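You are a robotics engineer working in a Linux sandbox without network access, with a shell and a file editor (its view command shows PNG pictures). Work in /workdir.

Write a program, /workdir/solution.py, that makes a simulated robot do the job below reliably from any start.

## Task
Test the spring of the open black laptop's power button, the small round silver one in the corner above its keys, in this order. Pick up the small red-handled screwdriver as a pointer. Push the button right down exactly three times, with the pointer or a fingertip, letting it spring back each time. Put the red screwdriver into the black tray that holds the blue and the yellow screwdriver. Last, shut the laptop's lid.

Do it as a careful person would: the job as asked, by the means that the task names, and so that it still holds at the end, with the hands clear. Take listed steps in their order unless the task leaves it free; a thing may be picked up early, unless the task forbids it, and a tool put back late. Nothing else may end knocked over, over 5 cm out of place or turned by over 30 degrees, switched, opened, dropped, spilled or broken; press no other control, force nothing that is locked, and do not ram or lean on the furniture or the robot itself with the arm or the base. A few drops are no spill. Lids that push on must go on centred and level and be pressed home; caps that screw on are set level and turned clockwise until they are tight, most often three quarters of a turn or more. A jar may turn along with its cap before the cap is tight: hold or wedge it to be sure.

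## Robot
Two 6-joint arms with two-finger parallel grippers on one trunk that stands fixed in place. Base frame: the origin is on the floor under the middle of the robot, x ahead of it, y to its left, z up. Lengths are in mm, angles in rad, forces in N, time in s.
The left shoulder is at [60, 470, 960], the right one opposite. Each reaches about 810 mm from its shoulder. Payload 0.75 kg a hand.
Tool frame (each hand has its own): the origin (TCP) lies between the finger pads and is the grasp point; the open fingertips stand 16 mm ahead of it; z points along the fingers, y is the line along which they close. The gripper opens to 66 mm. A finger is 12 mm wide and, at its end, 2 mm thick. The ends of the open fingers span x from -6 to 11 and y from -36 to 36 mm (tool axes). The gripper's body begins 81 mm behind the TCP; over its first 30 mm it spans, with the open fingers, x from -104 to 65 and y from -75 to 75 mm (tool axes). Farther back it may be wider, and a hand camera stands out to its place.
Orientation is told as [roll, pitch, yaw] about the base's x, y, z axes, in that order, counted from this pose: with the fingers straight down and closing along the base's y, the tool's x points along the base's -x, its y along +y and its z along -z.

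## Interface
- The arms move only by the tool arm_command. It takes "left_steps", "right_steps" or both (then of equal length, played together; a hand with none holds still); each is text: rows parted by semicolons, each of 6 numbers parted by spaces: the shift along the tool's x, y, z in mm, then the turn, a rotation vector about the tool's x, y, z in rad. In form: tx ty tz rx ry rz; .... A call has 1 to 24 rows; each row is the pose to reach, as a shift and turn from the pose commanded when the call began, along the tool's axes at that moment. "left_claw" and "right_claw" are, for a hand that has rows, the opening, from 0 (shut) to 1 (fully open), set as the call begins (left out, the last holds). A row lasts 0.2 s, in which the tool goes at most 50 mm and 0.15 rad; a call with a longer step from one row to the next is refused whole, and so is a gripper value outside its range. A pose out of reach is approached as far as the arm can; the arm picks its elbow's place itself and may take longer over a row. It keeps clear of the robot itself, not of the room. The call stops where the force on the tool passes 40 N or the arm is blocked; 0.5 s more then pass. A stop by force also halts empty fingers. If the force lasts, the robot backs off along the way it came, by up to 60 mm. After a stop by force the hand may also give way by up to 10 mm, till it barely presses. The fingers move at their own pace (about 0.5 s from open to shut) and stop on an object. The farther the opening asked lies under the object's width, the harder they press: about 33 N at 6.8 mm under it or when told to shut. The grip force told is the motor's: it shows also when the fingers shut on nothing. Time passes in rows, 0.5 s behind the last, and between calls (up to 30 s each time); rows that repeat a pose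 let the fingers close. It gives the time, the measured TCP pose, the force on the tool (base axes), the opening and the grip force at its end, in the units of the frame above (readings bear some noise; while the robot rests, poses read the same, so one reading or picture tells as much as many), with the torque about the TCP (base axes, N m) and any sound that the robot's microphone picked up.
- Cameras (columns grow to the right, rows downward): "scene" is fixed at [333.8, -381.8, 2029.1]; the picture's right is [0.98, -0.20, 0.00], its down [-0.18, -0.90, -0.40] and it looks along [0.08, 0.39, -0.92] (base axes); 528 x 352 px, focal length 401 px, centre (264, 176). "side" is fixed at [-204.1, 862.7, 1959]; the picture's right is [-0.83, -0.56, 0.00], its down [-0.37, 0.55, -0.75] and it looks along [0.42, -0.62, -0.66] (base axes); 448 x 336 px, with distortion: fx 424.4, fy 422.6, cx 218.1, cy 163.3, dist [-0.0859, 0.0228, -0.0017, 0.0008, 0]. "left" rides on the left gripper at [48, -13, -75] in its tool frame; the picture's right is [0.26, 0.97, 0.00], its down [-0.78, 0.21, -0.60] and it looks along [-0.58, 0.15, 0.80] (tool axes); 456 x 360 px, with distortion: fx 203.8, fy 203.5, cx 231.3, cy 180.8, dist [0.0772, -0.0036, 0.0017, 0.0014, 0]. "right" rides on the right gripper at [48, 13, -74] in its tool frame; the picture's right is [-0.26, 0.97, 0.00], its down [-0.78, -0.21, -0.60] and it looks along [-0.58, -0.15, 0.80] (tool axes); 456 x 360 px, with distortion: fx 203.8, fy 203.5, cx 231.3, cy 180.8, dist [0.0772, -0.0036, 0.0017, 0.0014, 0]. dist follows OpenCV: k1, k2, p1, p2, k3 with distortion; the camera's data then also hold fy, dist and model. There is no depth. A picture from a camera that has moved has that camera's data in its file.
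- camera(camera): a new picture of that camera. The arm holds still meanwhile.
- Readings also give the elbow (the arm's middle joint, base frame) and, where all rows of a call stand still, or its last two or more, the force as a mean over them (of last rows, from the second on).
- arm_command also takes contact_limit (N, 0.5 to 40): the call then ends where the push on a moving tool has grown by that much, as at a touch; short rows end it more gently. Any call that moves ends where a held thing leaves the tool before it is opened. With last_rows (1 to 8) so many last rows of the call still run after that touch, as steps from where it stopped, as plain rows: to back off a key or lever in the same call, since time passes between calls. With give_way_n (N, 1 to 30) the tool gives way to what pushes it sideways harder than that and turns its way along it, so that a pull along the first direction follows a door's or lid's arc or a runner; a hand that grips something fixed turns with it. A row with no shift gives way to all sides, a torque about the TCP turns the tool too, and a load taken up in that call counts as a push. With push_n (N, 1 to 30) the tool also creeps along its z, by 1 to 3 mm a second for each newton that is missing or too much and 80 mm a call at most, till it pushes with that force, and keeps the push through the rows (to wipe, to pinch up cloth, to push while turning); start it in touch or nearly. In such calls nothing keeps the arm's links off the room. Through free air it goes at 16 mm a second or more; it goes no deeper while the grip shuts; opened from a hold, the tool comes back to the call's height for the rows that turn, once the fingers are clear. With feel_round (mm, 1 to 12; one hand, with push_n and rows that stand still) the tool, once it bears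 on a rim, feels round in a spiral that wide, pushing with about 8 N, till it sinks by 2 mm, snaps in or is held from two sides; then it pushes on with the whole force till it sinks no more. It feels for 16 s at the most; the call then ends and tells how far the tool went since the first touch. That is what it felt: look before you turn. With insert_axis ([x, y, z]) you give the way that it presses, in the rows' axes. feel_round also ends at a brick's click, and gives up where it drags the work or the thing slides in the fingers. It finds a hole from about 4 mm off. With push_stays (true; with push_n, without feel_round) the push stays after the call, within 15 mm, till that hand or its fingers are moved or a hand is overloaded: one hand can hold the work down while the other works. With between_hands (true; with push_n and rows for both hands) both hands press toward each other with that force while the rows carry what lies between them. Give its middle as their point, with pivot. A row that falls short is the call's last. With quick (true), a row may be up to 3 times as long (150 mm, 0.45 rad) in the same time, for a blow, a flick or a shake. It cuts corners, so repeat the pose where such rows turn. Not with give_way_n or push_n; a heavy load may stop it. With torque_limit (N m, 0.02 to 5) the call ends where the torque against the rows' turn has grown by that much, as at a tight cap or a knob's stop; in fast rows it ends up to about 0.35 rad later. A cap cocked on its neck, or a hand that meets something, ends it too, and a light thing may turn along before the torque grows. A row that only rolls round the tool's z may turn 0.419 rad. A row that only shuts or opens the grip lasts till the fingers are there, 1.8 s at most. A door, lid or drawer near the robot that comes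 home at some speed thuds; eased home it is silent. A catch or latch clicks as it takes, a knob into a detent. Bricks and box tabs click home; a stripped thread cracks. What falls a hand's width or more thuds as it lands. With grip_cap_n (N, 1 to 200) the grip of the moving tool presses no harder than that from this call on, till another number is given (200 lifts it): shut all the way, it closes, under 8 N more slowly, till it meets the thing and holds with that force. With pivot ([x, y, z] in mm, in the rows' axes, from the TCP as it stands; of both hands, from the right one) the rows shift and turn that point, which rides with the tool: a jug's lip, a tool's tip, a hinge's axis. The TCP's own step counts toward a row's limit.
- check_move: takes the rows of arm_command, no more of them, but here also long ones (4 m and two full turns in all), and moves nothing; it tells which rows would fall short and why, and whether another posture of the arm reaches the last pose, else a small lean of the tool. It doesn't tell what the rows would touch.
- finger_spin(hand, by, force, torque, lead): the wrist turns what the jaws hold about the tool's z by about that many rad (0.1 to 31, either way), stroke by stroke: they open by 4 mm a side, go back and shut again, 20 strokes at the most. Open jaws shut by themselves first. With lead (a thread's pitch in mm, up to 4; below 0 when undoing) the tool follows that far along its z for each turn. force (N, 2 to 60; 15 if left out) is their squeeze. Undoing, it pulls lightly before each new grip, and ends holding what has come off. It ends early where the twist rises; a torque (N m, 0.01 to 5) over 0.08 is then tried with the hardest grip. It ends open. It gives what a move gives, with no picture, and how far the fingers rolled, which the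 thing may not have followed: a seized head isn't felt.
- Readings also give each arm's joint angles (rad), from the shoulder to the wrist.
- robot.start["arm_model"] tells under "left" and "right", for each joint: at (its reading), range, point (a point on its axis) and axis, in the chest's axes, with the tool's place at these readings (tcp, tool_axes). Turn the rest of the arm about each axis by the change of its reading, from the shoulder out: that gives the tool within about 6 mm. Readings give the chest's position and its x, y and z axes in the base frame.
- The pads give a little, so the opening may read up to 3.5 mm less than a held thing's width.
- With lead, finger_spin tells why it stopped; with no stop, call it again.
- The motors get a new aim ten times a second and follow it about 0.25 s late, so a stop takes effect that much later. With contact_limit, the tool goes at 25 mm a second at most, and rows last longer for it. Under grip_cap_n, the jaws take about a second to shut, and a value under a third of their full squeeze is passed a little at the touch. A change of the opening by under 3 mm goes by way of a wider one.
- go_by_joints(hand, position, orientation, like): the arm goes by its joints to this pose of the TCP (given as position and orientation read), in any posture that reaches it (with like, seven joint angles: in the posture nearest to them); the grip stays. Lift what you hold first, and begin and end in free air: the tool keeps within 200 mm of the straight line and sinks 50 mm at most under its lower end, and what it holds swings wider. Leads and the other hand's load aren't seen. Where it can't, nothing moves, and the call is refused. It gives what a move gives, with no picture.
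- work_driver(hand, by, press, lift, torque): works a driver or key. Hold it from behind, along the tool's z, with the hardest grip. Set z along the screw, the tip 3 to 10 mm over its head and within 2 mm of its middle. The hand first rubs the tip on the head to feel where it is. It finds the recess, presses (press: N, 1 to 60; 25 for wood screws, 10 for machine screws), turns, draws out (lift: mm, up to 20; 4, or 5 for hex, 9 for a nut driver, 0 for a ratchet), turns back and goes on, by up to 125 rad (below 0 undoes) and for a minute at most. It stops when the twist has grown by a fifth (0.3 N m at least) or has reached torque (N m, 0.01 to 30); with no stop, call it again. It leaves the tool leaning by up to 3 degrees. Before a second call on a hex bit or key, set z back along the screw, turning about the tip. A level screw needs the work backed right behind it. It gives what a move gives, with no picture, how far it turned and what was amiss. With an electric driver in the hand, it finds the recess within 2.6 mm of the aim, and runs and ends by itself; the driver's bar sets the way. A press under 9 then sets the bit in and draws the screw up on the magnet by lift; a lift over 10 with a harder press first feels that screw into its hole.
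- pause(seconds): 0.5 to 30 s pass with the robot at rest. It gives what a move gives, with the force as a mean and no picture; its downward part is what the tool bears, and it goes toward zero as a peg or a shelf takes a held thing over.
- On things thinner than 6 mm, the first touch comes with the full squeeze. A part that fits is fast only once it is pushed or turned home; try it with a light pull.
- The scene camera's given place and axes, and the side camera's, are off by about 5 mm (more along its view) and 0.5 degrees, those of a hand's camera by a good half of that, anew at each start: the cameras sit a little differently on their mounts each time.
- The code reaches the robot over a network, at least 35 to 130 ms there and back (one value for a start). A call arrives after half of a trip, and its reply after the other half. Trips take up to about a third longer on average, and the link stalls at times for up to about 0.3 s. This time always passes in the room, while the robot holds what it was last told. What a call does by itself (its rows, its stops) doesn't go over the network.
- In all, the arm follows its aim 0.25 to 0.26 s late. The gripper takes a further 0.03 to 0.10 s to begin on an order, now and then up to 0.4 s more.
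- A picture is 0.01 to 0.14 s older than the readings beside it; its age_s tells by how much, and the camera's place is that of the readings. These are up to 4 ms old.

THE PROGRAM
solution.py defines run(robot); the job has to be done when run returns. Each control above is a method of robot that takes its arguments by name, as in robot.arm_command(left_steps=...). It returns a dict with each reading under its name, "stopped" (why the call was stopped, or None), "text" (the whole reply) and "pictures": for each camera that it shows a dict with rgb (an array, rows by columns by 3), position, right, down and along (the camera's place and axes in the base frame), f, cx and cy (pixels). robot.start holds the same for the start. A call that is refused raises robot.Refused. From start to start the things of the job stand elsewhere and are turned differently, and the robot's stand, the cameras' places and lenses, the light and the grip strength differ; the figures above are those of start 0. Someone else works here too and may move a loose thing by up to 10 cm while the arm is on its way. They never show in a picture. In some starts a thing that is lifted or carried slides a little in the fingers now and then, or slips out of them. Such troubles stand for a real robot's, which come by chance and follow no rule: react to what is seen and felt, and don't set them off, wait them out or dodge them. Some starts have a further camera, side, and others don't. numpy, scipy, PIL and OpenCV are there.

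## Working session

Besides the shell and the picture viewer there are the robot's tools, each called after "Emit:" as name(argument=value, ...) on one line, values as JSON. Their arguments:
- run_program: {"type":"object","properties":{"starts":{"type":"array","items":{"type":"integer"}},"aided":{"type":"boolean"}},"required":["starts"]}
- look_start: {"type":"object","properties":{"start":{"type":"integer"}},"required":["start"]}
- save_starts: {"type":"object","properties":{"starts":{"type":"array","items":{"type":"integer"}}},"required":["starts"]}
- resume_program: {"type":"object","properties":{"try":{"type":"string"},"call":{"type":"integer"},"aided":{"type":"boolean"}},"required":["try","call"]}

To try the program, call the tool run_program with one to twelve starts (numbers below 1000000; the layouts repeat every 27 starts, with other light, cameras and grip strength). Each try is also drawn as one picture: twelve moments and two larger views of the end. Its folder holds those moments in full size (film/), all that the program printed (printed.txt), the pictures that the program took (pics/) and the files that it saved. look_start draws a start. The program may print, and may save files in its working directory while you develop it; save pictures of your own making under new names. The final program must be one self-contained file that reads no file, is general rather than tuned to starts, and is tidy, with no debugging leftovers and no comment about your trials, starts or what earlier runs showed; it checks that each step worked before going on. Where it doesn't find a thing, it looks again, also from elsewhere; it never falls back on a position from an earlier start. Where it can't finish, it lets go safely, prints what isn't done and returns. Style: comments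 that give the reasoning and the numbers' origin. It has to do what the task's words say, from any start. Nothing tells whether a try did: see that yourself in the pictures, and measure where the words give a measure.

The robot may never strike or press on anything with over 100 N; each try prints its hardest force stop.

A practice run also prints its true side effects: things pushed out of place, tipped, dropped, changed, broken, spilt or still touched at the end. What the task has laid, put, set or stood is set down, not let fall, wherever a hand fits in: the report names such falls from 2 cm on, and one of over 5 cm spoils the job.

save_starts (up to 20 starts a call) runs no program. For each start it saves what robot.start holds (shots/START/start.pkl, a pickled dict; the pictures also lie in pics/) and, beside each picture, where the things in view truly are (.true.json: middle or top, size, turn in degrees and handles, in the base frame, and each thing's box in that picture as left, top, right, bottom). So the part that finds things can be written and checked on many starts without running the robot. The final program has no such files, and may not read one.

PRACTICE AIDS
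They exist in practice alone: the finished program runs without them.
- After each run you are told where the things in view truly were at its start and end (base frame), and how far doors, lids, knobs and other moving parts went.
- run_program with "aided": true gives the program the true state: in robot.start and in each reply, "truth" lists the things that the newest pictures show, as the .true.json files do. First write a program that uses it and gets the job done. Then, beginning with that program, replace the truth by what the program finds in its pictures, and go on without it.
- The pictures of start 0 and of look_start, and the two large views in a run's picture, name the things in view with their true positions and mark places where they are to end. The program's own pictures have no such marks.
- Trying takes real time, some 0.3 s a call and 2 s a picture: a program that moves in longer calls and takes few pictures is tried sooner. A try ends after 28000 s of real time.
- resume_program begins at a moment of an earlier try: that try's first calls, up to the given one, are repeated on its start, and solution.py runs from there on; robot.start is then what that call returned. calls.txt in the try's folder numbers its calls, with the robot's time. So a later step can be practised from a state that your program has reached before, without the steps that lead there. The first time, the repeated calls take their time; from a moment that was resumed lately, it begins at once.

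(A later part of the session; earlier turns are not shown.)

```bash
cd /workdir && grep -B12 -A12 click runs/009_start9/printed.txt | cut -c1-200 | head -90; for d in runs/01[0-3]*; do echo $d $(grep -c '\*\*\*' $d/printed.txt) $(wc -l < $d/printed.txt); done; grep -h '\*\*\*' runs/01[0-4]*/printed.txt | cut -c1-200
```

```text
[13] homing 12 0.00 0.00 t=20 at [ 500.6 -543.7  909.3] err [-1.6  0.2  1.3] ang 0.2 qerr [ 0 -3  2  0  3 -2] bias [ 0  7 -5 -3  1  3] F [6.1, -1.0, 6.6] gap 29.9
[15]    stroke 896.30 0.80 0 [-4.9, 0.7, 5.9]
[16]    stroke 896.10 5.60 0 [-8.8, 2.1, 11.3]
[17]    stroke 895.90 10.13 0 [-9.4, 1.7, 16.2]
[17] down t=26 at [ 501.7 -543.8  895.9] err [-0.5  0.1 -0.1] ang 0.7 qerr [ 0  5 -6  2  9  5] bias [ 0  7 -5 -3  1  3] F [-9.4, 1.7, 16.2] gap 29.7
[19] shut t=27 at [ 504.8 -537.9  895.8] err [ 2.6  6.  -0.2] ang 0.6 qerr [ 11   7 -10   9   2   7] bias [ 0  7 -5 -3  1  3] F [-7.5, 4.3, 12.9] gap 11.9
[22] pointer (60 30 -30 9.08)
[22] travel right 3 -0.71
[26] approach 55 t=41 at [ 446.2 -108.6  982.6] err [-0.9 -3.1 -3.5] ang 0.7 qerr [-2 -2  9 -9 -7 -3] bias [ 0  7 -7  6  7  0] F [-11.0, -9.2, 0.9] gap 11.9
[28] approach 20 t=43 at [460.8 -80.8 960.9] err [ 0.2 -2.4 -3.7] ang 0.3 qerr [ -5   5   6  11   2 -22] bias [  2   5 -10   1   6   8] F [-12.3, -10.2, 2.5] gap 11.9
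[30] approach 0 t=45 at [469.1 -63.4 952.8] err [ 0.8 -0.5  0.2] ang 0.5 qerr [ -2   0  -5 -20  -3  25] bias [ 3  5 -8  9  8  8] F [-12.8, -10.8, 1.3] gap 11.9
[32]    stroke 947.70 -0.23 0 [-13.1, -9.8, 1.8]
[33]    !! None ['heard: click']
[33]    stroke 943.30 -2.11 1 [-13.5, -9.8, 3.5]
[34]    stroke 943.10 2.71 1 [-6.4, -7.5, 7.3]
[35]    stroke 942.90 7.04 1 [-6.9, -6.4, 8.5]
[36]    stroke 942.20 9.77 1 [-8.7, -6.6, 9.5]
[37]    stroke 941.60 13.11 1 [-3.7, -4.2, 13.4]
[37] pressed 1 t=54 at [472.  -59.4 941.6] err [ 3.7  3.5 -1. ] ang 1.1 qerr [  2  17 -29 -58  -5  76] bias [ 3  5 -8  9  8  8] F [-3.7, -4.2, 13.4] gap 12.1
[40] lifted 1 t=58 at [471.6 -60.5 954.2] err [3.3 2.4 1.6] ang 0.7 qerr [  2   7 -17  -7  -7  20] bias [ 3  5 -8  9  8  8] F [15.3, 9.4, -7.1] gap 12.1
[41]    stroke 947.20 -2.37 1 [-1.2, 0.7, 4.3]
[42]    !! None ['heard: click']
[42]    stroke 941.80 0.10 2 [-4.5, -0.9, 5.5]
[43]    stroke 941.60 4.34 2 [-3.5, -1.7, 8.6]
[44]    stroke 941.10 7.75 2 [-7.6, -4.6, 10.2]
[45]    stroke 940.00 10.27 2 [-9.2, -3.9, 11.1]
[45] pressed 2 t=68 at [471.6 -59.5 940. ] err [ 3.3  3.4 -2.6] ang 1.2 qerr [  2  19 -31 -68  -5  81] bias [ 3  5 -8  9  8  8] F [-9.2, -3.9, 11.1] gap 12.1
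[48] lifted 2 t=72 at [471.2 -61.  950.2] err [ 2.9  1.9 -2.4] ang 0.6 qerr [  0  14 -20 -27  -3  34] bias [ 3  5 -8  9  8  8] F [7.8, 9.7, -7.8] gap 11.9
[49]    stroke 942.10 -4.29 2 [-3.2, -0.4, 5.3]
[50]    !! None ['heard: click']
[50]    stroke 939.30 1.78 3 [-6.2, -4.5, 8.7]
[51]    stroke 938.90 6.07 3 [-2.2, -2.5, 9.3]
[52]    stroke 937.50 9.02 3 [-9.1, -4.6, 8.8]
[53]    !! None ['heard: click']
[53]    stroke 926.20 1.82 4 [-4.9, -4.5, 7.6]
[54]    stroke 924.80 4.64 4 [-4.7, -1.6, 8.8]
[55]    stroke 924.70 9.40 4 [-1.1, -0.2, 12.5]
[56]    stroke 924.60 13.96 4 [-2.2, -1.9, 14.2]
[56] pressed 4 t=86 at [472.3 -59.5 924.6] err [  4.    3.4 -18. ] ang 2.6 qerr [  0  50 -33 -54  -2  73] bias [ 3  5 -8  9  8  8] F [-2.2, -1.9, 14.2] gap 12.1
[59] lifted 4 t=90 at [471.1 -61.1 935. ] err [  2.8   1.8 -17.6] ang 1.9 qerr [  2  40 -17 -11  -8  20] bias [ 3  5 -8  9  8  8] F [13.4, 10.1, -6.8] gap 12.1
[60] travel right 4 -23.46
[65] tray 50 t=107 at [ 441.  -249.8  949.9] err [0.5 0.9 0.2] ang 0.3 qerr [  0   8 -11   1   8  -3] bias [ 3  3 -2  7  0  2] F [3.1, 2.9, 9.5] gap 11.9
[67] tray 18 t=109 at [ 439.9 -250.6  916.8] err [-0.6  0.1 -0.9] ang 0.3 qerr [0 1 0 1 0 3] bias [ 3  3 -2  7  0  2] F [5.2, 3.1, 6.5] gap 11.9
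[70]    stroke 900.30 1.07 4 [-4.7, -5.0, 3.6]
[71]    stroke 900.10 5.87 4 [-9.8, -6.4, 6.5]
[72]    stroke 900.00 9.12 4 [-12.6, -8.0, 10.4]
--
[85] arc 35 t=143 at [ 363.7  174.6 1018.9] err [-1.3  1.7  4.4] ang 1.0 qerr [  1 -15   4   5  -2   5] bias [ 0  0 -3 -8  2  2] F [14.7, -3.6, 2.6] gap 0.0
[87] arc 6 t=147 at [333.6 172.3 951. ] err [-0.4  1.4  5.1] ang 0.5 qerr [  0 -17  -4  23  -2 -26] bias [ 0  0 -3 -8  2  2] F [2.1, 1.6, 6.8] gap 0.0
[89]    stroke 944.60 3.26 4 [-0.1, -0.2, 5.4]
[90]    stroke 938.10 1.90 4 [-3.1, 2.4, 4.3]
[91]    stroke 934.20 2.35 4 [-4.4, 0.6, 3.3]
[92]    stroke 930.80 2.91 4 [-2.9, 2.0, 6.7]
[93]    stroke 930.30 5.80 4 [-9.7, 3.5, 9.3]
[94]    stroke 930.30 8.47 4 [-3.9, 3.9, 14.6]
[95]    stroke 928.20 9.72 4 [-10.6, 5.0, 15.2]
[96]    stroke 923.50 10.17 4 [-8.3, 0.9, 17.5]
[97]    !! stopped in row 4 (left hand): the force on the tool passed its limit at 40 N (the readings are from after the stop); the commanded pose is now the measured one ['heard: thud, thud']
[97] closed t=160 at [322.8 169.3 908. ] err [ -9.4  -1.5 -22.3] ang 6.5 qerr [-13  66 -30  82  36 -90] bias [ 0  0 -3 -8  2  2] F [-6.6, 3.2, 2.1] gap 0.0
[99]    !! None ['heard: click']
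runs/010_start10 0 11
runs/010_start9 0 22
runs/011_start10 0 11
runs/011_start9 0 22
runs/012_start0 0 0
runs/012_start12 0 0
runs/012_start19 0 0
runs/012_start20 0 0
runs/012_start22 0 0
runs/012_start26 0 22
runs/012_start4 0 0
runs/012_start5 0 0
runs/013_start5 0 1
```

```bash
cd /workdir && ls runs | head -60 | tr '\n' ' '; grep -l "extra" runs/*/printed.txt; grep -l '\*\*\*' runs/*/printed.txt; for f in $(grep -l "extra" runs/*/printed.txt); do cat $f | cut -c1-170 | head -70; done
```

```text
003_start0 004_start9 005_start36 006_start36 007_start1 007_start41 008_start10 008_start14 009_start9 010_start10 010_start9 011_start10 011_start9 012_start0 012_start12 012_start19 012_start20 012_start22 012_start26 012_start4 012_start5 013_start5 014_start4 015_start19 015_start5 016_start0 016_start2 016_start5 016_start9 017_start5 018_start0 018_start16 018_start26 018_start3 018_start5 018_start9 019_start26 020_start0 020_start16 020_start6 020_start7 020_start8 020_start9 021_start0 021_start12 021_start2 021_start7 022_start0 023_start0 023_start2 023_start7 023_start9 024_start42 024_start44 024_start45 024_start48 024_start50 024_start51 024_start52 024_start65 runs/022_start0/printed.txt
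runs/022_start0/printed.txt
 0 extra 1.0 step  6 from [-0.5  2.7  8.4]: clicks 0 1 0  held -2.3 5.8 at [-2.3  3.7 -0.5] [-1.9  4.6 -1.8] grip [32.5  2.2 14.2] 
 1 extra 2.5 step  6 from [-3.5  3.5  4.2]: clicks 1 0 0  held 3.4 7.0 at [-4.2  2.3 -1.2] [-3.9  2.5 -1.6] grip [32.9  2.2 14.1] 
 2 extra 4.0 step  6 from [-2.9 -0.   6.1]: clicks 1 0 0  held 7.4 7.4 at [-4.9 -1.7 -1.8] [-4.9 -1.7 -1.8] grip [33.   2.1 14. ] 
 3 extra 8.0 step  6 from [ 0.4 -0.9 13.8]: clicks 0 1 0  held 5.8 6.1 at [ 0.  -0.9  0.1] [-0.6 -0.7 -1.2] grip [32.7  2.  13.9] 
 4 extra 8.0 step  3 from [ 0.6 -2.6  6.7]: clicks 1 0 0  held 9.5 9.5 at [-0.1 -3.9 -1.6] [-0.1 -3.9 -1.6] grip [32.7  2.1 13.8] 
 5 extra 8.0 step 12 from [ 0.3 -1.8 12.2]: clicks 0 1 0  held 6.3 4.3 at [-1.1 -0.9 -0.5] [-1.1 -0.7 -1.3] grip [33.2  1.9 13.6] 
 6 extra 2.5 step  3 from [-1.1  1.6  9.7]: clicks 0 0 1  held 4.5 7.2 at [-3.5  1.6 -0.2] [-3.1  2.2  0. ] grip [32.9  2.2 13.6] 
 7 extra 2.5 step 12 from [-3.4 -0.7  6.9]: clicks 0 0 0  held 7.2 7.2 at [-4.7 -0.7  2.4] [-4.7 -0.7  2.4] grip [33.3  2.3 13.5] ***
 8 extra 1.0 step  6 from [-4.1 -2.  14.4]: clicks 0 1 0  held 4.9 5.2 at [-6.  -0.9  3.4] [-7.4 -1.  -1.1] grip [33.   2.  13.4] 
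 9 extra 2.5 step  6 from [-4.9 -3.1 11.8]: clicks 0 1 0  held 1.6 5.0 at [-5.6 -3.4  1.9] [-4.8 -3.  -0.6] grip [33.2  1.9 13.3] 
10 extra 4.0 step  6 from [ 1.7 -1.6 11.9]: clicks 0 1 0  held 1.4 4.6 at [ 0.4 -0.5  0.8] [ 1.1 -1.1 -1.4] grip [33.3  2.  13.2] 
11 extra 8.0 step  6 from [ 0.2  4.  12.8]: clicks 1 0 0  held 4.9 7.1 at [-1.3  5.  -1. ] [-1.4  5.3 -1.2] grip [32.9  2.2 13.2] 
12 extra 8.0 step  3 from [ 1.4  1.6 10.5]: clicks 1 0 0  held 7.4 7.4 at [ 0.4  0.4 -1.8] [ 0.4  0.4 -1.8] grip [33.2  2.1 13.2] 
13 extra 8.0 step 12 from [-0.6 -1.9  6. ]: clicks 1 0 0  held 9.2 9.2 at [-1.1 -2.8 -0.9] [-1.1 -2.8 -0.9] grip [33.   2.2 13. ] 
14 extra 2.5 step  3 from [-1.4  3.  11.9]: clicks 0 1 0  held 1.3 6.2 at [-3.9  3.7  0.1] [-3.4  4.1 -1. ] grip [33.1  2.4 13.1] 
15 extra 2.5 step 12 from [-0.3 -2.3  7.1]: clicks 0 1 0  held 5.6 5.4 at [-1.4 -3.6 -0.1] [-1.3 -3.8 -1.4] grip [33.5  2.2 12.8] 
16 extra 1.0 step  6 from [ 0.1  0.7 11.7]: clicks 0 0 0  held 2.6 4.3 at [-1.5  1.2  2.9] [-1.7  1.5 -0.4] grip [33.3  2.4 12.8] ***
17 extra 2.5 step  6 from [-1.1  2.9  9.9]: clicks 0 1 0  held 2.2 6.4 at [-2.6  2.9 -0.1] [-2.2  3.2 -1.3] grip [33.3  1.9 12.8] 
18 extra 4.0 step  6 from [-3.2 -1.   7.5]: clicks 0 0 0  held 7.7 7.7 at [-4.6 -1.6  0.8] [-4.6 -1.6  0.8] grip [33.2  2.1 12.8] ***
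19 extra 8.0 step  6 from [-2.  -3.2 14.7]: clicks 1 0 0  held 5.6 6.5 at [-2.8 -3.4 -0.3] [-2.7 -3.2 -0.7] grip [33.4  2.2 12.7] 
20 extra 8.0 step  3 from [ 0.7  1.  10.5]: clicks 0 1 0  held 4.1 4.7 at [-0.1  2.1  0.1] [-1.6  3.2 -0.9] grip [33.4  2.4 12.6] 
21 extra 8.0 step 12 from [ 0.  -0.3  6.8]: clicks 1 0 0  held 9.0 9.0 at [-0.5 -1.2 -1.5] [-0.5 -1.2 -1.5] grip [33.5  2.1 12.5] 
22 extra 2.5 step  3 from [ 0.9 -0.7 12.9]: clicks 0 1 0  held 2.9 3.1 at [-0.8  0.2  2.7] [-0.7  0.7 -0.7] grip [33.2  2.1 12.6] 
23 extra 2.5 step 12 from [ 0.2  1.6 14.5]: clicks 1 0 0  held 3.3 7.0 at [-2.1  1.5 -0.8] [-2.   2.1 -1.3] grip [33.5  2.  12.5] 
24 extra 1.0 step  6 from [-0.7  1.6  8.7]: clicks 0 1 0  held 2.5 6.9 at [-3.2  1.1 -0.6] [-3.2  1.2 -1.4] grip [33.1  2.4 12.5] 
25 extra 2.5 step  6 from [-0.8  1.  11.7]: clicks 0 1 0  held 3.0 2.7 at [-1.3  1.9  2.6] [-1.4  1.8 -1.2] grip [33.4  2.4 12.4] 
26 extra 4.0 step  6 from [-2.1  1.8  5.1]: clicks 0 0 1  held 5.9 7.3 at [-3.2  1.8  0. ] [-2.9  2.3 -0. ] grip [33.3  2.3 12.4] 
27 extra 8.0 step  6 from [-4.  -1.6  8.2]: clicks 1 0 0  held 8.6 8.6 at [-4.2 -2.8 -1.2] [-4.2 -2.8 -1.2] grip [33.4  2.4 12.4] 
28 extra 8.0 step  3 from [ 0.2  0.7 14.2]: clicks 1 0 0  held 5.2 6.7 at [-1.9  1.3 -0.3] [-1.9  1.9 -0.6] grip [33.2  2.2 12.2] 
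29 extra 8.0 step 12 from [ 1.3  2.6 14.2]: clicks 1 0 0  held 8.2 8.2 at [ 0.9  0.8 -0.9] [ 0.9  0.8 -0.9] grip [33.3  2.  12.2] 
30 extra 2.5 step  3 from [-0.5 -3.5  4.4]: clicks 2 0 0  held 2.9 6.9 at [-1.2 -4.8 -1.1] [-0.9 -4.2 -1.2] grip [33.2  2.2 12.1] ***
31 extra 2.5 step 12 from [ 1.1 -0.4 12.6]: clicks 0 1 0  held 1.3 5.9 at [-1.   0.8  0.8] [-1.   1.  -1.3] grip [33.6  2.4 12.2] 
32 extra 1.0 step  6 from [ 1.8 -1.  10.1]: clicks 0 1 1  held 4.2 7.7 at [ 1.4 -2.8 -0.8] [ 1.6 -2.4 -0.7] grip [33.5  2.1 12. ] ***
33 extra 2.5 step  6 from [-1.7 -0.7  5.3]: clicks 0 0 0  held 6.9 5.5 at [-2.7 -0.9  2.7] [-3.5 -0.8 -0. ] grip [33.8  2.6 12.1] ***
34 extra 4.0 step  6 from [-0.1  2.1 14. ]: clicks 0 1 0  held 3.7 5.8 at [-1.4  3.1  1.2] [-2.6  3.8 -0.5] grip [33.6  2.  12. ] 
35 extra 8.0 step  6 from [-4.7 -1.9  7.4]: clicks 1 0 0  held 9.9 9.9 at [-4.7 -3.5 -0.1] [-4.7 -3.5 -0.1] grip [33.3  2.3 12. ] 
36 extra 8.0 step  3 from [ 1.   0.4 15.9]: clicks 0 1 0  held 5.2 7.3 at [0.8 0.7 0.8] [ 0.9  0.8 -0.5] grip [33.7  2.5 11.9] 
37 extra 8.0 step 12 from [ 0.6 -3.3  6.8]: clicks 1 0 0  held 9.1 9.1 at [-0.4 -4.3 -0.6] [-0.4 -4.3 -0.6] grip [33.7  2.3 12. ] 
38 extra 2.5 step  3 from [ 2.   1.4 11.4]: clicks 0 1 0  held 0.7 5.6 at [0.1 2.1 0.5] [-0.4  3.4 -0.4] grip [33.4  2.3 11.8] 
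39 extra 2.5 step 12 from [ 1.9  3.2 12.5]: clicks 1 0 0  held 3.3 6.8 at [ 0.6  2.4 -0.9] [ 0.9  2.5 -1.1] grip [33.5  2.3 12. ] 
40 extra 1.0 step  6 from [ 0.5 -1.5  6.1]: clicks 1 1 0  held 2.1 7.5 at [-0.6 -2.9 -0.6] [ 0.2 -1.9 -1. ] grip [33.4  2.6 11.9] ***
41 extra 2.5 step  6 from [ 1.  -2.1 10.4]: clicks 0 1 0  held 5.0 5.9 at [ 0.5 -2.7  2. ] [-0.1 -3.6 -1.4] grip [33.6  2.4 11.7] 
42 extra 4.0 step  6 from [ 2.2 -4.4 11. ]: clicks 1 0 0  held 4.6 7.7 at [-0.7 -4.6 -0.7] [-0.5 -4.2 -0.7] grip [33.6  2.2 11.7] 
43 extra 8.0 step  6 from [ 0.9 -4.  13.5]: clicks 1 0 0  held 3.1 7.6 at [-0.5 -2.4 -0.4] [-0.4 -2.3 -0.8] grip [33.7  2.2 11.7] 
44 extra 8.0 step  3 from [-0.3 -0.8 10. ]: clicks 1 0 0  held 10.4 10.4 at [-3.4  0.3 -0.6] [-3.4  0.3 -0.6] grip [33.7  2.4 11.5] 
45 extra 8.0 step 12 from [ 0.5 -0.9 13.2]: clicks 1 0 0  held 6.9 8.0 at [-0.9 -2.3 -1.3] [-0.9 -2.2 -1.6] grip [33.9  2.3 11.4] 
46 extra 2.5 step  3 from [-1.2 -4.   7.6]: clicks 1 0 0  held 4.3 7.6 at [-2.9 -5.2 -0.9] [-2.5 -4.8 -1. ] grip [33.7  2.2 11.5] 
47 extra 2.5 step 12 from [-2.6 -2.5 12.4]: clicks 0 1 0  held 0.2 5.6 at [-4.2 -2.   0.6] [-3.5 -1.4  0. ] grip [33.6  2.4 11.5] 
48 extra 1.0 step  6 from [-3.   0.2 13.9]: clicks 0 1 0  held 0.7 5.7 at [-4.4  0.9  1.5] [-4.8  1.1 -0.3] grip [33.7  2.4 11.5] 
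49 extra 2.5 step  6 from [-1.6  2.7 10.5]: clicks 0 1 0  held 0.2 3.6 at [-1.7  1.9 -0.8] [-1.4  2.7 -1.2] grip [33.7  2.5 11.5] 
50 extra 4.0 step  6 from [ 0.4 -0.7  5.9]: clicks 0 1 0  held 6.0 7.8 at [-0.7 -1.  -0.4] [ 0.4 -1.9 -0.6] grip [34.1  2.5 11.4] 
51 extra 8.0 step  6 from [ 1.9  0.5 13. ]: clicks 1 1 0  held 3.8 6.8 at [ 0.5  1.7 -0.8] [ 0.8  2.3 -1.3] grip [33.8  2.4 11.3] ***
52 extra 8.0 step  3 from [ 1.8 -1.1  7.2]: clicks 1 0 0  held 11.1 11.1 at [ 0.4 -2.3 -0.9] [ 0.4 -2.3 -0.9] grip [33.9  2.4 11.3] 
53 extra 8.0 step 12 from [-0.4 -3.3  8. ]: clicks 0 0 0  held 8.3 8.3 at [-1.8 -2.8  0.6] [-1.8 -2.8  0.6] grip [33.8  2.3 11.2] ***
54 extra 2.5 step  3 from [ 1.4 -2.  14.7]: clicks 0 1 0  held 2.6 1.9 at [ 0.7 -1.9  2.8] [ 0.9 -1.2 -0.5] grip [33.8  2.3 11.3] 
55 extra 2.5 step 12 from [-1.2 -2.5  7.5]: clicks 0 0 0  held 8.6 8.6 at [-2.5 -4.3  0.1] [-2.5 -4.3  0.1] grip [33.6  2.4 11.4] ***
56 extra 1.0 step  6 from [-2.   0.2 14.1]: clicks 0 0 0  held 4.9 4.5 at [-3.   1.4  5.7] [-3.2  1.2  2.3] grip [33.9  2.2 11.2] ***
57 extra 2.5 step  6 from [ 1.6 -2.6 13.7]: clicks 1 0 0  held 5.9 7.7 at [-0.8 -3.8 -0.6] [-0.4 -3.4 -0.8] grip [33.9  2.4 11.3] 
58 extra 4.0 step  6 from [-0.1 -2.  13.2]: clicks 0 1 0  held 2.6 6.0 at [-1.1 -1.4  0.2] [-1.  -0.8 -0.6] grip [33.8  2.3 11.2] 
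59 extra 8.0 step  6 from [ 0.5  0.  12.1]: clicks 1 0 0  held 10.1 10.1 at [-1.  -0.5 -0.5] [-1.  -0.5 -0.5] grip [33.5  2.2 11.2] 
60 extra 8.0 step  3 from [-0.1  0.4  8.7]: clicks 0 1 0  held 4.2 5.9 at [-1.1  1.8  0.4] [-1.4  2.5 -1.1] grip [33.7  2.1 11.2] 
61 extra 8.0 step 12 from [ 0.9 -1.8  8. ]: clicks 1 0 0  held 7.5 7.5 at [ 0.5 -2.  -1.3] [ 0.5 -2.  -1.3] grip [34.1  2.2 11.1] 
62 extra 2.5 step  3 from [-1.3 -2.   6.1]: clicks 0 0 1  held 4.2 7.7 at [-3.2 -2.7  0.2] [-3.2 -2.2  0.2] grip [33.8  2.3 11.3] 
63 extra 2.5 step 12 from [-2.  -1.7 11.8]: clicks 0 1 0  held 3.9 7.4 at [-2.9 -2.3  0.4] [-3.2 -2.2 -0.8] grip [33.8  2.5 11.1] 
```

```bash
cd /workdir && diff /tmp/final_035.py /tmp/final_047.py | head -330
```

```text
93a94,98
> def lean(frame):
>     """How steeply a frame's x axis rises, in whole degrees."""
>     return round(np.degrees(np.arcsin(frame[2, 0])))
> 
> 
740a746,757
> def resting(view, driver, earlier):
>     """A screwdriver's frame made level, unless it leans steeply, as on a rim after a fall.
> 
>     A level one seems to lean by 10 degrees at most, and up to 25 degrees a level grip takes
>     it. Once it was seen to lean more, the lower limit holds, so that the hand does not waver.
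>     """
>     free, _ = refine(view, driver_model, driver, (8, 8, 12, 0.01, 15, 8), pivot=DRIVER.middle)
>     if abs(lean(free)) < (10 if lean(earlier) else 25):
>         return levelled(driver, DRIVER.middle)
>     return flat(*free[:3, 3], heading(free)) @ pose(axes=turn(y=-np.radians(lean(free))))
> 
> 
1147,1148c1164,1165
<         A grip for the job stands nearly upright on the handle. Where that is out of reach
<         or has no room, any slanted grip serves to fetch the screwdriver to a better place.
---
>         A grip for the job stands nearly upright on the level handle. Where that cannot be
>         had, any slanted grip serves to fetch the screwdriver to a better place.
1152c1169,1170
<         arm, plans = self.right, []
---
>         arm, plans, slope = self.right, [], lean(self.driver)
>         hopeful = not slope and (present is None or present.fit)
1154c1172
<                                     (0, 12, -12)) if present is None or present.fit else ()
---
>                                     (0, 12, -12)) if hopeful else ()
1166c1184,1185
<                     clear = self.clearance(shifted(tool, 6 * UP), gap)
---
>                     clear = min(self.clearance(shifted(backed(tool, way), 6 * UP), gap)
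>                                 for way in (0, 50, 100))
1168c1187
<                     cost = (abs(pitch) / (1 if fit else 3) + abs(roll) + askew / 2
---
>                     cost = (abs(pitch - slope) / (1 if fit else 3) + abs(roll) + askew / 2
1194c1213
<             self.driver = levelled(driver, DRIVER.middle)
---
>             self.driver = resting(view, driver, self.driver)
1206,1207c1225,1227
<         # below its middle.
<         arm.touch_down(25)
---
>         # below its middle. The bench is met within 3 mm of the plan; if not, the handle
>         # is propped up on something, and the fingers go no deeper.
>         arm.touch_down(arm.tool[2, 3] - grip.tool[2, 3] + 3)
1231,1236c1251,1258
<         """Carry the screwdriver low over the bench to where an upright grip has reach and room."""
<         arm = self.right
<         arm.lift(6)
<         start, choices = arm.tool, []
<         for way, veer in itertools.product(range(30, 260, 15), np.radians(range(-180, 180, 15))):
<             shift = way * turn(z=veer) @ arm.inward(start)
---
>         """Carry the screwdriver to where an upright grip has reach and room.
> 
>         It goes low over the bench, or, where that way is barred, high enough to clear the tray.
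>         """
>         arm, choices = self.right, []
>         veers = np.radians(range(-180, 180, 15))
>         for rise, way, veer in itertools.product((6, TRAY_HEIGHT + 15), range(30, 310, 15), veers):
>             start, shift = shifted(arm.tool, rise * UP), way * turn(z=veer) @ arm.inward(arm.tool)
1241c1263,1264
<             ends = apply(shifted(self.driver, shift), driver_outline())
---
>             lain = shifted(levelled(self.driver, DRIVER.middle), shift)
>             ends = apply(lain, driver_outline())
1243,1244c1266,1268
<             short = arm.stretch(shifted(self.driver, shift) @ grip_frame(GRIP_STATION)) - REACH
<             # A short way that doesn't lead toward the bench's edge is the safest.
---
>             short = arm.stretch(lain @ grip_frame(GRIP_STATION)) - REACH
>             # The bench is sure to come as near as the tray's middle; farther out, it is cluttered.
>             astray = 5 * max(0, self.tray[0, 3] - apply(lain, DRIVER.middle)[0]) + max(0, shift[0])
1246,1247c1270,1271
<                     + way / 5 + max(0, -shift[0]) / 10)
<             choices.append((cost, shift))
---
>                     + astray + way / 5 + rise / 3 + max(0, -shift[0]) / 10)
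>             choices.append((cost, rise, shift))
1250,1252c1274,1279
<         shift = min(choices, key=lambda choice: choice[0])[1]
<         arm.move(shifted(start, shift), step=10)
<         arm.touch_down(30)
---
>         _, rise, shift = min(choices, key=lambda choice: choice[0])
>         arm.lift(rise)
>         arm.move(shifted(arm.tool, shift), step=10)
>         # It may have lain on something as high as the tray.
>         if not arm.touch_down(rise + TRAY_HEIGHT + 10):
>             raise Setback("the red screwdriver finds nothing to lie on")
1322c1349
<             lean = np.degrees(np.arccos((tool @ self.held)[2, 0]))
---
>             aslant = 90 - lean(tool @ self.held)
1326c1353
<             cost = (2.5 * max(0, 10 - room) + 0.7 * max(0, 13 - room) + 0.25 * lean - 0.15 * dip
---
>             cost = (2.5 * max(0, 10 - room) + 0.7 * max(0, 13 - room) + 0.25 * aslant - 0.15 * dip
1345,1346c1372,1374
<         the fingers. A stroke that ends near 1 N leaves the button hovering, and it may click
<         twice. So the stroke runs on without a halt to 3.5 N, of which friction takes up to 1.5.
---
>         the fingers. The button may click twice if the cap bounces, as it does from 40 mm/s on,
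>         or if the stroke ends near 1 N. So the stroke keeps under 30 mm/s and runs on without a
>         halt to 3.5 N, of which friction takes up to 1.5.
1349c1377
<         arm.stroke(arm.held_up() - height - 3.5 / arm.stiffness, step=8)
---
>         arm.stroke(arm.held_up() - height - 3.5 / arm.stiffness, step=6)
1353c1381
<                 arm.stroke(arm.held_up() - 4 / arm.stiffness, step=8)
---
>                 arm.stroke(arm.held_up() - 4 / arm.stiffness, step=6)
1537a1566
>                 print("Setback:", complaint)
1572c1601,1602
<         self.persist(self.right, self.use_driver, 8, "the red screwdriver does not stay put")
---
>         # The screwdriver may slip several times running, and each slip uses up a try.
>         self.persist(self.right, self.use_driver, 12, "the red screwdriver does not stay put")
```

```bash
cd /workdir && for d in runs/03[5-9]* runs/04*; do echo $d $(stat -c %y $d/solution.py | cut -c12-19) $(stat -c %y $d/calls.txt | cut -c12-19) $(tail -1 $d/calls.txt) $(grep -c camera $d/calls.txt); done; nproc; ps aux | head -20
```

```text
runs/035_start300 04:25:46 00:00:00 123 330.1 s camera 42
runs/035_start301 04:25:44 00:00:00 117 316.4 s camera 40
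runs/035_start302 04:25:48 00:00:00 95 289.2 s camera 35
runs/035_start303 04:25:08 00:00:00 94 284.7 s camera 34
runs/035_start304 04:25:07 00:00:00 132 363.0 s camera 48
runs/035_start305 04:25:09 00:00:00 105 304.8 s camera 35
runs/035_start306 04:25:05 00:00:00 94 282.0 s camera 34
runs/035_start307 04:25:49 00:00:00 118 327.3 s camera 43
runs/035_start308 04:24:17 00:00:00 116 304.4 s camera 44
runs/035_start309 04:24:17 00:00:00 96 277.2 s camera 34
runs/035_start310 04:24:16 00:00:00 113 305.7 s camera 43
runs/035_start311 04:24:18 00:00:00 99 288.5 s camera 37
runs/036_start300 04:44:22 00:00:00 99 308.8 s camera 36
runs/036_start304 04:44:23 00:00:00 98 314.9 s camera 37
runs/036_start307 04:44:22 00:00:00 118 342.5 s camera 42
runs/036_start308 04:44:51 00:00:00 137 363.6 s camera 49
runs/036_start310 04:44:23 00:00:00 153 399.9 s camera 56
runs/037_start408 05:00:15 00:00:00 264 526.8 s arm_command 73
runs/037_start410 05:00:55 00:00:00 122 331.2 s camera 43
runs/037_start411 05:00:15 00:00:00 122 341.8 s camera 43
runs/037_start412 05:00:54 00:00:00 216 585.3 s arm_command 99
runs/037_start413 05:00:15 00:00:00 131 377.8 s camera 43
runs/037_start416 05:00:15 00:00:00 125 340.4 s camera 43
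runs/038_start416 05:20:23 00:00:00 79 209.2 s camera 32
runs/039_start416 05:24:41 00:00:00 427 843.4 s camera 56
runs/040_start0 06:56:48 00:00:00 302 688.5 s arm_command 35
runs/040_start220 06:57:12 00:00:00 270 623.3 s arm_command 39
runs/040_start302 06:56:49 00:00:00 254 580.2 s arm_command 35
runs/040_start305 06:56:49 00:00:00 278 636.4 s arm_command 35
runs/040_start309 06:57:14 00:00:00 276 611.0 s arm_command 40
runs/040_start311 06:56:49 00:00:00 311 722.2 s camera 50
runs/041_start305 07:48:05 00:00:00 21 641.5 s pause 0
runs/042_start305 08:06:28 00:00:00 115 676.5 s pause 34
runs/043_start0 08:17:14 00:00:00 638 990.7 s arm_command 66
runs/043_start416 08:17:14 00:00:00 826 1287.8 s arm_command 86
runs/044_start408 09:43:04 00:00:00 127 346.1 s camera 46
runs/044_start412 09:42:39 00:00:00 190 515.3 s camera 64
runs/044_start414 09:42:39 00:00:00 144 384.0 s camera 51
runs/044_start415 09:42:39 00:00:00 184 433.4 s camera 68
runs/044_start418 09:42:39 00:00:00 120 337.1 s camera 44
runs/045_start409 10:06:52 00:00:00 152 354.3 s camera 51
runs/045_start412 10:06:25 00:00:00 146 336.6 s arm_command 56
runs/045_start415 10:06:22 00:00:00 120 301.9 s camera 42
runs/045_start418 10:06:22 00:00:00 119 315.0 s arm_command 55
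runs/045_start439 10:06:21 00:00:00 155 371.2 s arm_command 56
runs/046_start412 10:20:19 00:00:00 184 384.1 s camera 55
runs/046_start418 10:20:19 00:00:00 162 357.2 s camera 50
runs/046_start439 10:20:18 00:00:00 185 395.4 s camera 56
runs/047_start513 10:31:32 00:00:00 109 272.2 s camera 42
runs/047_start514 10:31:03 00:00:00 93 246.1 s camera 35
runs/047_start515 10:31:31 00:00:00 92 241.8 s camera 34
runs/047_start516 10:31:34 00:00:00 103 262.5 s camera 38
runs/047_start517 10:31:04 00:00:00 120 295.6 s camera 40
runs/047_start518 10:30:33 00:00:00 93 250.4 s camera 34
runs/047_start519 10:31:06 00:00:00 105 283.7 s camera 39
runs/047_start520 10:30:34 00:00:00 99 268.3 s camera 36
runs/047_start521 10:30:33 00:00:00 103 278.2 s camera 35
runs/047_start522 10:30:33 00:00:00 98 269.8 s camera 36
runs/047_start523 10:31:04 00:00:00 107 281.7 s camera 39
runs/047_start524 10:31:32 00:00:00 97 250.1 s camera 36
2
USER       PID %CPU %MEM    VSZ   RSS TTY      STAT START   TIME COMMAND
root         1  0.3  0.3  67592 14580 ?        S<Ll Dec23   3:38 /process_api --firecracker-init --addr 0.0.0.0:2024 --max-ws-buffer-size 32768 --block-local-connections --log-vsock-port 5002 --control-vsock-port 5001 --listen-vsock-port 2024 --tcp-readiness-only --auth-required
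root         2  0.0  0.0      0     0 ?        S    Dec23   0:00 [kthreadd]
root         3  0.0  0.0      0     0 ?        S    Dec23   0:00 [pool_workqueue_release]
root         4  0.0  0.0      0     0 ?        I<   Dec23   0:00 [kworker/R-rcu_gp]
root         5  0.0  0.0      0     0 ?        I<   Dec23   0:00 [kworker/R-sync_wq]
root         6  0.0  0.0      0     0 ?        I<   Dec23   0:00 [kworker/R-kvfree_rcu_reclaim]
root         7  0.0  0.0      0     0 ?        I<   Dec23   0:00 [kworker/R-slub_flushwq]
root         8  0.0  0.0      0     0 ?        I<   Dec23   0:00 [kworker/R-netns]
root        10  0.0  0.0      0     0 ?        I<   Dec23   0:00 [kworker/0:0H-kblockd]
root        13  0.0  0.0      0     0 ?        I<   Dec23   0:00 [kworker/R-mm_percpu_wq]
root        14  0.0  0.0      0     0 ?        S    Dec23   0:00 [ksoftirqd/0]
root        15  0.0  0.0      0     0 ?        I    Dec23   0:05 [rcu_preempt]
root        16  0.0  0.0      0     0 ?        S    Dec23   0:00 [rcu_exp_par_gp_kthread_worker/0]
root        17  0.0  0.0      0     0 ?        S    Dec23   0:00 [rcu_exp_gp_kthread_worker]
root        18  0.0  0.0      0     0 ?        S    Dec23   0:00 [migration/0]
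root        19  0.0  0.0      0     0 ?        I<   Dec23   0:00 [kworker/R-vmap_drain]
root        20  0.0  0.0      0     0 ?        I<   Dec23   0:00 [kworker/R-vmap_drain_helpers]
root        21  0.0  0.0      0     0 ?        S    Dec23   0:00 [cpuhp/0]
root        22  0.0  0.0      0     0 ?        S    Dec23   0:00 [cpuhp/1]
```

```bash
cd /workdir && awk '{printf "%s:%s%s F%s z%s s%s | ", $1,$8,$9,$10,$13,$14; if (NR%6==0) print ""}' runs/043_start0/strokes.txt; echo; awk '{printf "%s/%s:%s%s F%s z%s s%s | ", $1,$3,$8,$9,$10,$13,$14; if (NR%6==0) print ""}' runs/040_start0/strokes.txt; grep -n "lever\|pointer" runs/020_start0/notes.txt | head; grep -B8 -A3 "click, click" runs/020_start0/notes.txt runs/030_start220/notes.txt runs/037_start416/notes.txt -h | cut -c1-200
```

```text
0:10 F2.98 z-0.7 s0.1 | 1:10 F2.98 z-1.1 s0.1 | 2:10 F3.17 z-1.1 s0.1 | 3:10 F3.17 z-1.0 s0.1 | 4:10 F3.14 z-1.0 s0.1 | 5:10 F3.03 z-1.0 s0.1 | 
6:10 F3.19 z-1.1 s0.1 | 7:10 F3.04 z-1.2 s0.1 | 8:10 F2.45 z-0.8 s0.6 | 9:10 F2.42 z-0.9 s0.6 | 10:11 F3.23 z-0.9 s0.6 | 11:10 F3.53 z-1.0 s0.6 | 
12:10 F2.97 z-1.2 s0.6 | 13:10 F3.29 z-1.0 s0.6 | 14:10 F2.71 z-1.6 s0.6 | 15:10 F3.05 z-1.2 s0.6 | 16:10 F2.13 z-0.6 s2.9 | 17:10 F2.77 z-1.3 s2.9 | 
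18:10 F2.9 z-1.2 s2.9 | 19:10 F3.06 z-1.2 s2.9 | 20:10 F3.0 z-1.4 s2.9 | 21:10 F3.03 z-1.3 s2.9 | 22:10 F3.01 z-1.2 s2.9 | 23:10 F2.78 z-1.5 s2.9 | 
24:10 F2.83 z-0.8 s5.1 | 25:10 F3.28 z-1.2 s5.1 | 26:10 F2.62 z-1.3 s5.1 | 27:10 F3.22 z-1.3 s5.1 | 28:10 F3.04 z-1.6 s5.1 | 29:10 F2.87 z-1.2 s5.1 | 
30:10 F2.56 z-1.8 s5.1 | 31:10 F3.02 z-1.5 s5.1 | 32:10 F2.59 z-0.6 s7.5 | 33:10 F3.32 z-0.9 s7.5 | 34:10 F3.05 z-1.0 s7.5 | 35:10 F3.18 z-1.4 s7.5 | 
36:10 F3.13 z-1.3 s7.5 | 37:10 F3.06 z-1.5 s7.5 | 38:10 F2.92 z-1.4 s7.5 | 39:10 F2.89 z-1.6 s7.5 | 40:10 F2.59 z-0.7 s9.6 | 41:10 F2.76 z-1.2 s9.6 | 
42:10 F3.41 z-1.5 s9.6 | 43:10 F2.17 z-1.6 s9.6 | 44:10 F2.83 z-1.7 s9.6 | 45:10 F3.17 z-1.8 s9.6 | 46:10 F2.72 z-1.8 s9.6 | 47:10 F2.49 z-2.4 s9.6 | 
48:10 F2.3 z-1.3 s14.1 | 49:10 F2.69 z-1.9 s14.1 | 50:10 F2.94 z-1.6 s14.1 | 51:20 F2.73 z-2.5 s14.1 | 52:10 F2.81 z-3.0 s14.1 | 53:10 F2.65 z-2.9 s14.1 | 
54:10 F2.06 z-2.9 s14.1 | 55:10 F3.18 z-2.8 s14.1 | 0:10 F2.35 z-0.1 s0.1 | 1:10 F2.55 z-0.9 s0.1 | 2:10 F2.99 z-1.3 s0.1 | 3:10 F2.67 z-1.6 s0.1 | 
4:10 F3.18 z-1.7 s0.1 | 5:10 F2.95 z-1.7 s0.1 | 6:10 F2.75 z-1.5 s0.1 | 7:10 F2.89 z-1.8 s0.1 | 8:10 F2.21 z-1.3 s5.9 | 9:10 F2.7 z-1.6 s5.9 | 
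10:10 F2.86 z-1.5 s5.9 | 11:10 F3.15 z-1.7 s5.9 | 12:10 F2.84 z-1.6 s5.9 | 13:10 F2.88 z-1.9 s5.9 | 14:10 F2.41 z-2.3 s5.9 | 15:10 F2.96 z-2.3 s5.9 | 
16:10 F2.05 z-1.3 s10.6 | 17:10 F2.7 z-1.5 s10.6 | 18:10 F2.46 z-2.2 s10.6 | 19:10 F3.13 z-2.8 s10.6 | 20:20 F2.47 z-3.2 s10.6 | 21:20 F2.67 z-3.9 s10.6 | 
22:10 F2.63 z-4.2 s10.6 | 23:20 F2.01 z-5.2 s10.6 | 0:10 F2.4 z0.3 s0.2 | 1:10 F3.26 z-0.0 s0.2 | 2:10 F3.4 z-0.1 s0.2 | 3:10 F3.31 z-0.1 s0.2 | 
4:10 F3.35 z-0.2 s0.2 | 5:10 F3.29 z-0.2 s0.2 | 6:10 F2.78 z-0.5 s0.2 | 7:10 F3.24 z-1.0 s0.2 | 8:10 F3.32 z-1.1 s3.2 | 9:10 F2.99 z-1.4 s3.2 | 
10:10 F2.95 z-1.5 s3.2 | 11:10 F2.91 z-1.5 s3.2 | 12:10 F2.98 z-1.6 s3.2 | 13:10 F2.61 z-2.0 s3.2 | 14:10 F2.96 z-1.7 s3.2 | 15:10 F3.1 z-1.7 s3.2 | 
16:10 F2.0 z-1.2 s5.5 | 17:10 F2.55 z-1.1 s5.5 | 18:10 F2.81 z-1.3 s5.5 | 19:10 F2.85 z-1.3 s5.5 | 20:10 F2.83 z-1.8 s5.5 | 21:10 F3.06 z-2.3 s5.5 | 
22:10 F2.99 z-1.8 s5.5 | 23:10 F2.34 z-2.7 s5.5 | 24:10 F2.76 z-0.2 s9.7 | 25:10 F2.78 z-0.8 s9.7 | 26:10 F3.36 z-1.0 s9.7 | 27:10 F3.16 z-1.1 s9.7 | 
28:10 F2.93 z-1.2 s9.7 | 29:10 F3.01 z-1.0 s9.7 | 30:10 F3.17 z-1.7 s9.7 | 31:10 F2.61 z-2.2 s9.7 | 32:10 F2.54 z-0.8 s13.8 | 33:10 F3.31 z-1.3 s13.8 | 
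34:10 F3.19 z-1.4 s13.8 | 35:10 F2.33 z-1.1 s13.8 | 36:10 F2.58 z-1.2 s13.8 | 37:10 F3.07 z-2.5 s13.8 | 38:10 F2.97 z-2.6 s13.8 | 39:10 F2.94 z-2.9 s13.8 | 

0/4:10 F2.23 z-0.2 s-4.7 | 1/3:10 F3.72 z-0.8 s-4.7 | 2/2:10 F3.22 z-0.7 s-4.7 | 3/4:10 F2.94 z-0.9 s-4.7 | 4/3:10 F3.09 z-1.0 s-4.7 | 5/4:10 F2.93 z-0.9 s-4.7 | 
6/3:10 F2.01 z-1.0 s-3.0 | 7/2:10 F3.14 z-1.4 s-3.0 | 8/4:10 F3.13 z-1.5 s-3.0 | 9/3:10 F3.34 z-1.9 s-3.0 | 10/4:10 F2.61 z-1.8 s-3.0 | 11/3:10 F2.88 z-1.9 s-3.0 | 
12/2:10 F3.17 z-1.5 s-1.3 | 13/4:10 F3.1 z-1.8 s-1.3 | 14/3:10 F2.77 z-1.9 s-1.3 | 15/4:10 F2.98 z-1.6 s-1.3 | 16/3:10 F3.04 z-1.5 s-1.3 | 17/2:10 F2.89 z-1.5 s-1.3 | 
18/4:10 F2.7 z-2.1 s-0.9 | 19/3:10 F2.76 z-2.2 s-0.9 | 20/4:10 F2.78 z-2.3 s-0.9 | 21/3:10 F2.98 z-2.1 s-0.9 | 22/2:10 F2.89 z-2.1 s-0.9 | 23/4:10 F2.61 z-2.4 s-0.9 | 
24/3:10 F2.58 z-1.2 s-0.1 | 25/4:10 F3.55 z-1.4 s-0.1 | 26/3:10 F3.31 z-1.5 s-0.1 | 27/2:10 F3.04 z-1.8 s-0.1 | 28/4:10 F3.19 z-1.6 s-0.1 | 29/3:10 F3.11 z-1.6 s-0.1 | 
30/4:10 F2.29 z-1.7 s0.6 | 31/3:10 F2.87 z-1.6 s0.6 | 32/2:10 F3.14 z-1.2 s0.6 | 33/4:10 F2.53 z-1.8 s0.6 | 34/3:10 F3.16 z-1.4 s0.6 | 35/4:10 F3.02 z-1.6 s0.6 | 
36/3:10 F3.62 z-1.2 s0.7 | 37/2:10 F2.96 z-1.2 s0.7 | 38/4:10 F2.98 z-1.0 s0.7 | 39/3:10 F3.28 z-1.4 s0.7 | 40/4:10 F2.62 z-1.3 s0.7 | 41/3:10 F3.77 z-1.4 s0.7 | 
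42/2:10 F2.54 z-1.3 s0.8 | 43/4:10 F2.9 z-1.3 s0.8 | 44/3:10 F3.14 z-1.1 s0.8 | 45/4:10 F2.87 z-1.3 s0.8 | 46/3:10 F3.6 z-1.3 s0.8 | 47/2:10 F3.32 z-1.1 s0.8 | 
48/4:10 F2.27 z-1.8 s1.4 | 49/3:10 F2.89 z-1.6 s1.4 | 50/4:10 F3.18 z-1.6 s1.4 | 51/3:10 F2.89 z-1.8 s1.4 | 52/2:10 F2.98 z-1.7 s1.4 | 53/4:10 F2.96 z-1.8 s1.4 | 
54/3:10 F3.31 z-1.6 s2.2 | 55/4:10 F2.4 z-1.9 s2.2 | 56/3:10 F2.75 z-2.1 s2.2 | 57/2:10 F3.26 z-1.6 s2.2 | 58/4:10 F3.0 z-1.6 s2.2 | 59/3:10 F3.31 z-1.6 s2.2 | 
60/4:10 F2.84 z-1.8 s2.7 | 61/3:10 F3.93 z-1.6 s2.7 | 62/2:10 F2.31 z-1.6 s2.7 | 63/4:20 F2.74 z-2.0 s2.7 | 64/3:10 F3.2 z-1.6 s2.7 | 65/4:10 F3.13 z-1.7 s2.7 | 
66/3:10 F2.42 z-1.8 s3.2 | 67/2:10 F2.71 z-1.9 s3.2 | 68/4:10 F4.14 z-1.7 s3.2 | 69/3:10 F3.02 z-1.5 s3.2 | 70/4:10 F3.49 z-1.6 s3.2 | 71/3:10 F2.54 z-1.9 s3.2 | 
72/2:10 F2.09 z-0.8 s3.7 | 73/4:10 F3.29 z-1.1 s3.7 | 74/3:10 F3.2 z-1.0 s3.7 | 75/4:20 F3.23 z-1.4 s3.7 | 76/3:10 F3.05 z-1.2 s3.7 | 77/2:10 F2.92 z-1.3 s3.7 | 
78/4:10 F3.84 z-1.1 s4.1 | 79/3:10 F2.65 z-1.0 s4.1 | 47:[36] pointer (60 30 -50 13.43)
54:[39] pointer (65 25 -50 12.68)
[64]    top up [498.8  88.3 927. ] 6.06 2
[64] pressed 2 [-2.2 -7.  -0.6]
[66] lifted 2 [-0.2 -7.5 14. ]
[67] homing 0 t=121 at [500.6  90.7 940.3] err [ 0.9 -0.   2.7] ang 0.3 qerr [ 0  0 -4  0  2 -2] bias [ 1 -6 -5 13  5 -3] F [-16.1, -16.5, 3.7] gap 12.0
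[68]    held 0.51 [36.2  2.3  6.7] [-0.3  6.5]
[68]    locate the laptop 0.43 [525.2  82.5 897.7] [-4.1 -6.1  5.1]
[68]    cap [ 0.9 -5.4 13.1]
[68]    off 1.31
[69]    !! None ['heard: click, click']
[69]    stroke [500.7  90.8 927.2] 2.20 4
[70]    top up [500.8  91.4 926.8] 4.51 4
[70] pressed 4 [-0.4 -3.9 -0.3]
--
[60]    stroke [509.1  -3.3 932.4] 2.39 1
[60] pressed 1 [-1.7  0.7  0.6]
[62] lifted 1 [-2.2  1.4 13.9]
[63] homing 0 t=143 at [510.8  -4.8 947. ] err [ 0.7 -0.1  3. ] ang 0.3 qerr [ 0  0 -6 -9  0 10] bias [  2   1  -7  23   5 -12] F [10.8, 9.8, -3.4] gap 12.2
[64]    held 0.57 [37.4  1.8  5.3] [0.2 2.9] [57. 57. 57.]
[64]    locate the laptop 0.55 [528.4 -24.  902.7] [-1.4 -0.4  5.2]
[64]    cap [-0.2 -1.6 15.7]
[64]    off 1.72
[65]    !! None ['heard: click, click']
[65]    stroke [511.3  -6.2 931.5] 3.33 3
[65] pressed 3 [-0.1 -3.1  0.4]
[66] lifted 3 [-0.5 -3.6  9.2]
--
[75]    stroke [520.4 -65.2 942.3] 3.31 2
[75] pressed 2 [-2.7  0.3  0.4]
[77] lifted 2 [-2.4  0.9 14. ]
[78] homing 0 t=209 at [522.3 -65.9 958. ] err [-0.   0.9  4.2] ang 0.4 qerr [  0  -4  -6 -11   1   9] bias [ 1 -1 -7  3  7  2] F [-14.1, -7.9, 3.0] gap 11.7
[79]    held 0.52 [33.6  0.6  7.7] [0.1 1.1] [52. 52. 52.]
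[79]    locate the laptop 0.51 [533.8 -74.7 908.9] [1.5 0.9 2.9]
[79]    cap [-0.5 -0.6 16.5]
[79]    off 1.79
[80]    !! None ['heard: click, click']
[80]    stroke [523.  -65.5 942.2] 2.25 4
[80] pressed 4 [ 0.1 -0.9  0.6]
[82] lifted 4 [ 0.7 -1.  14.7]
```

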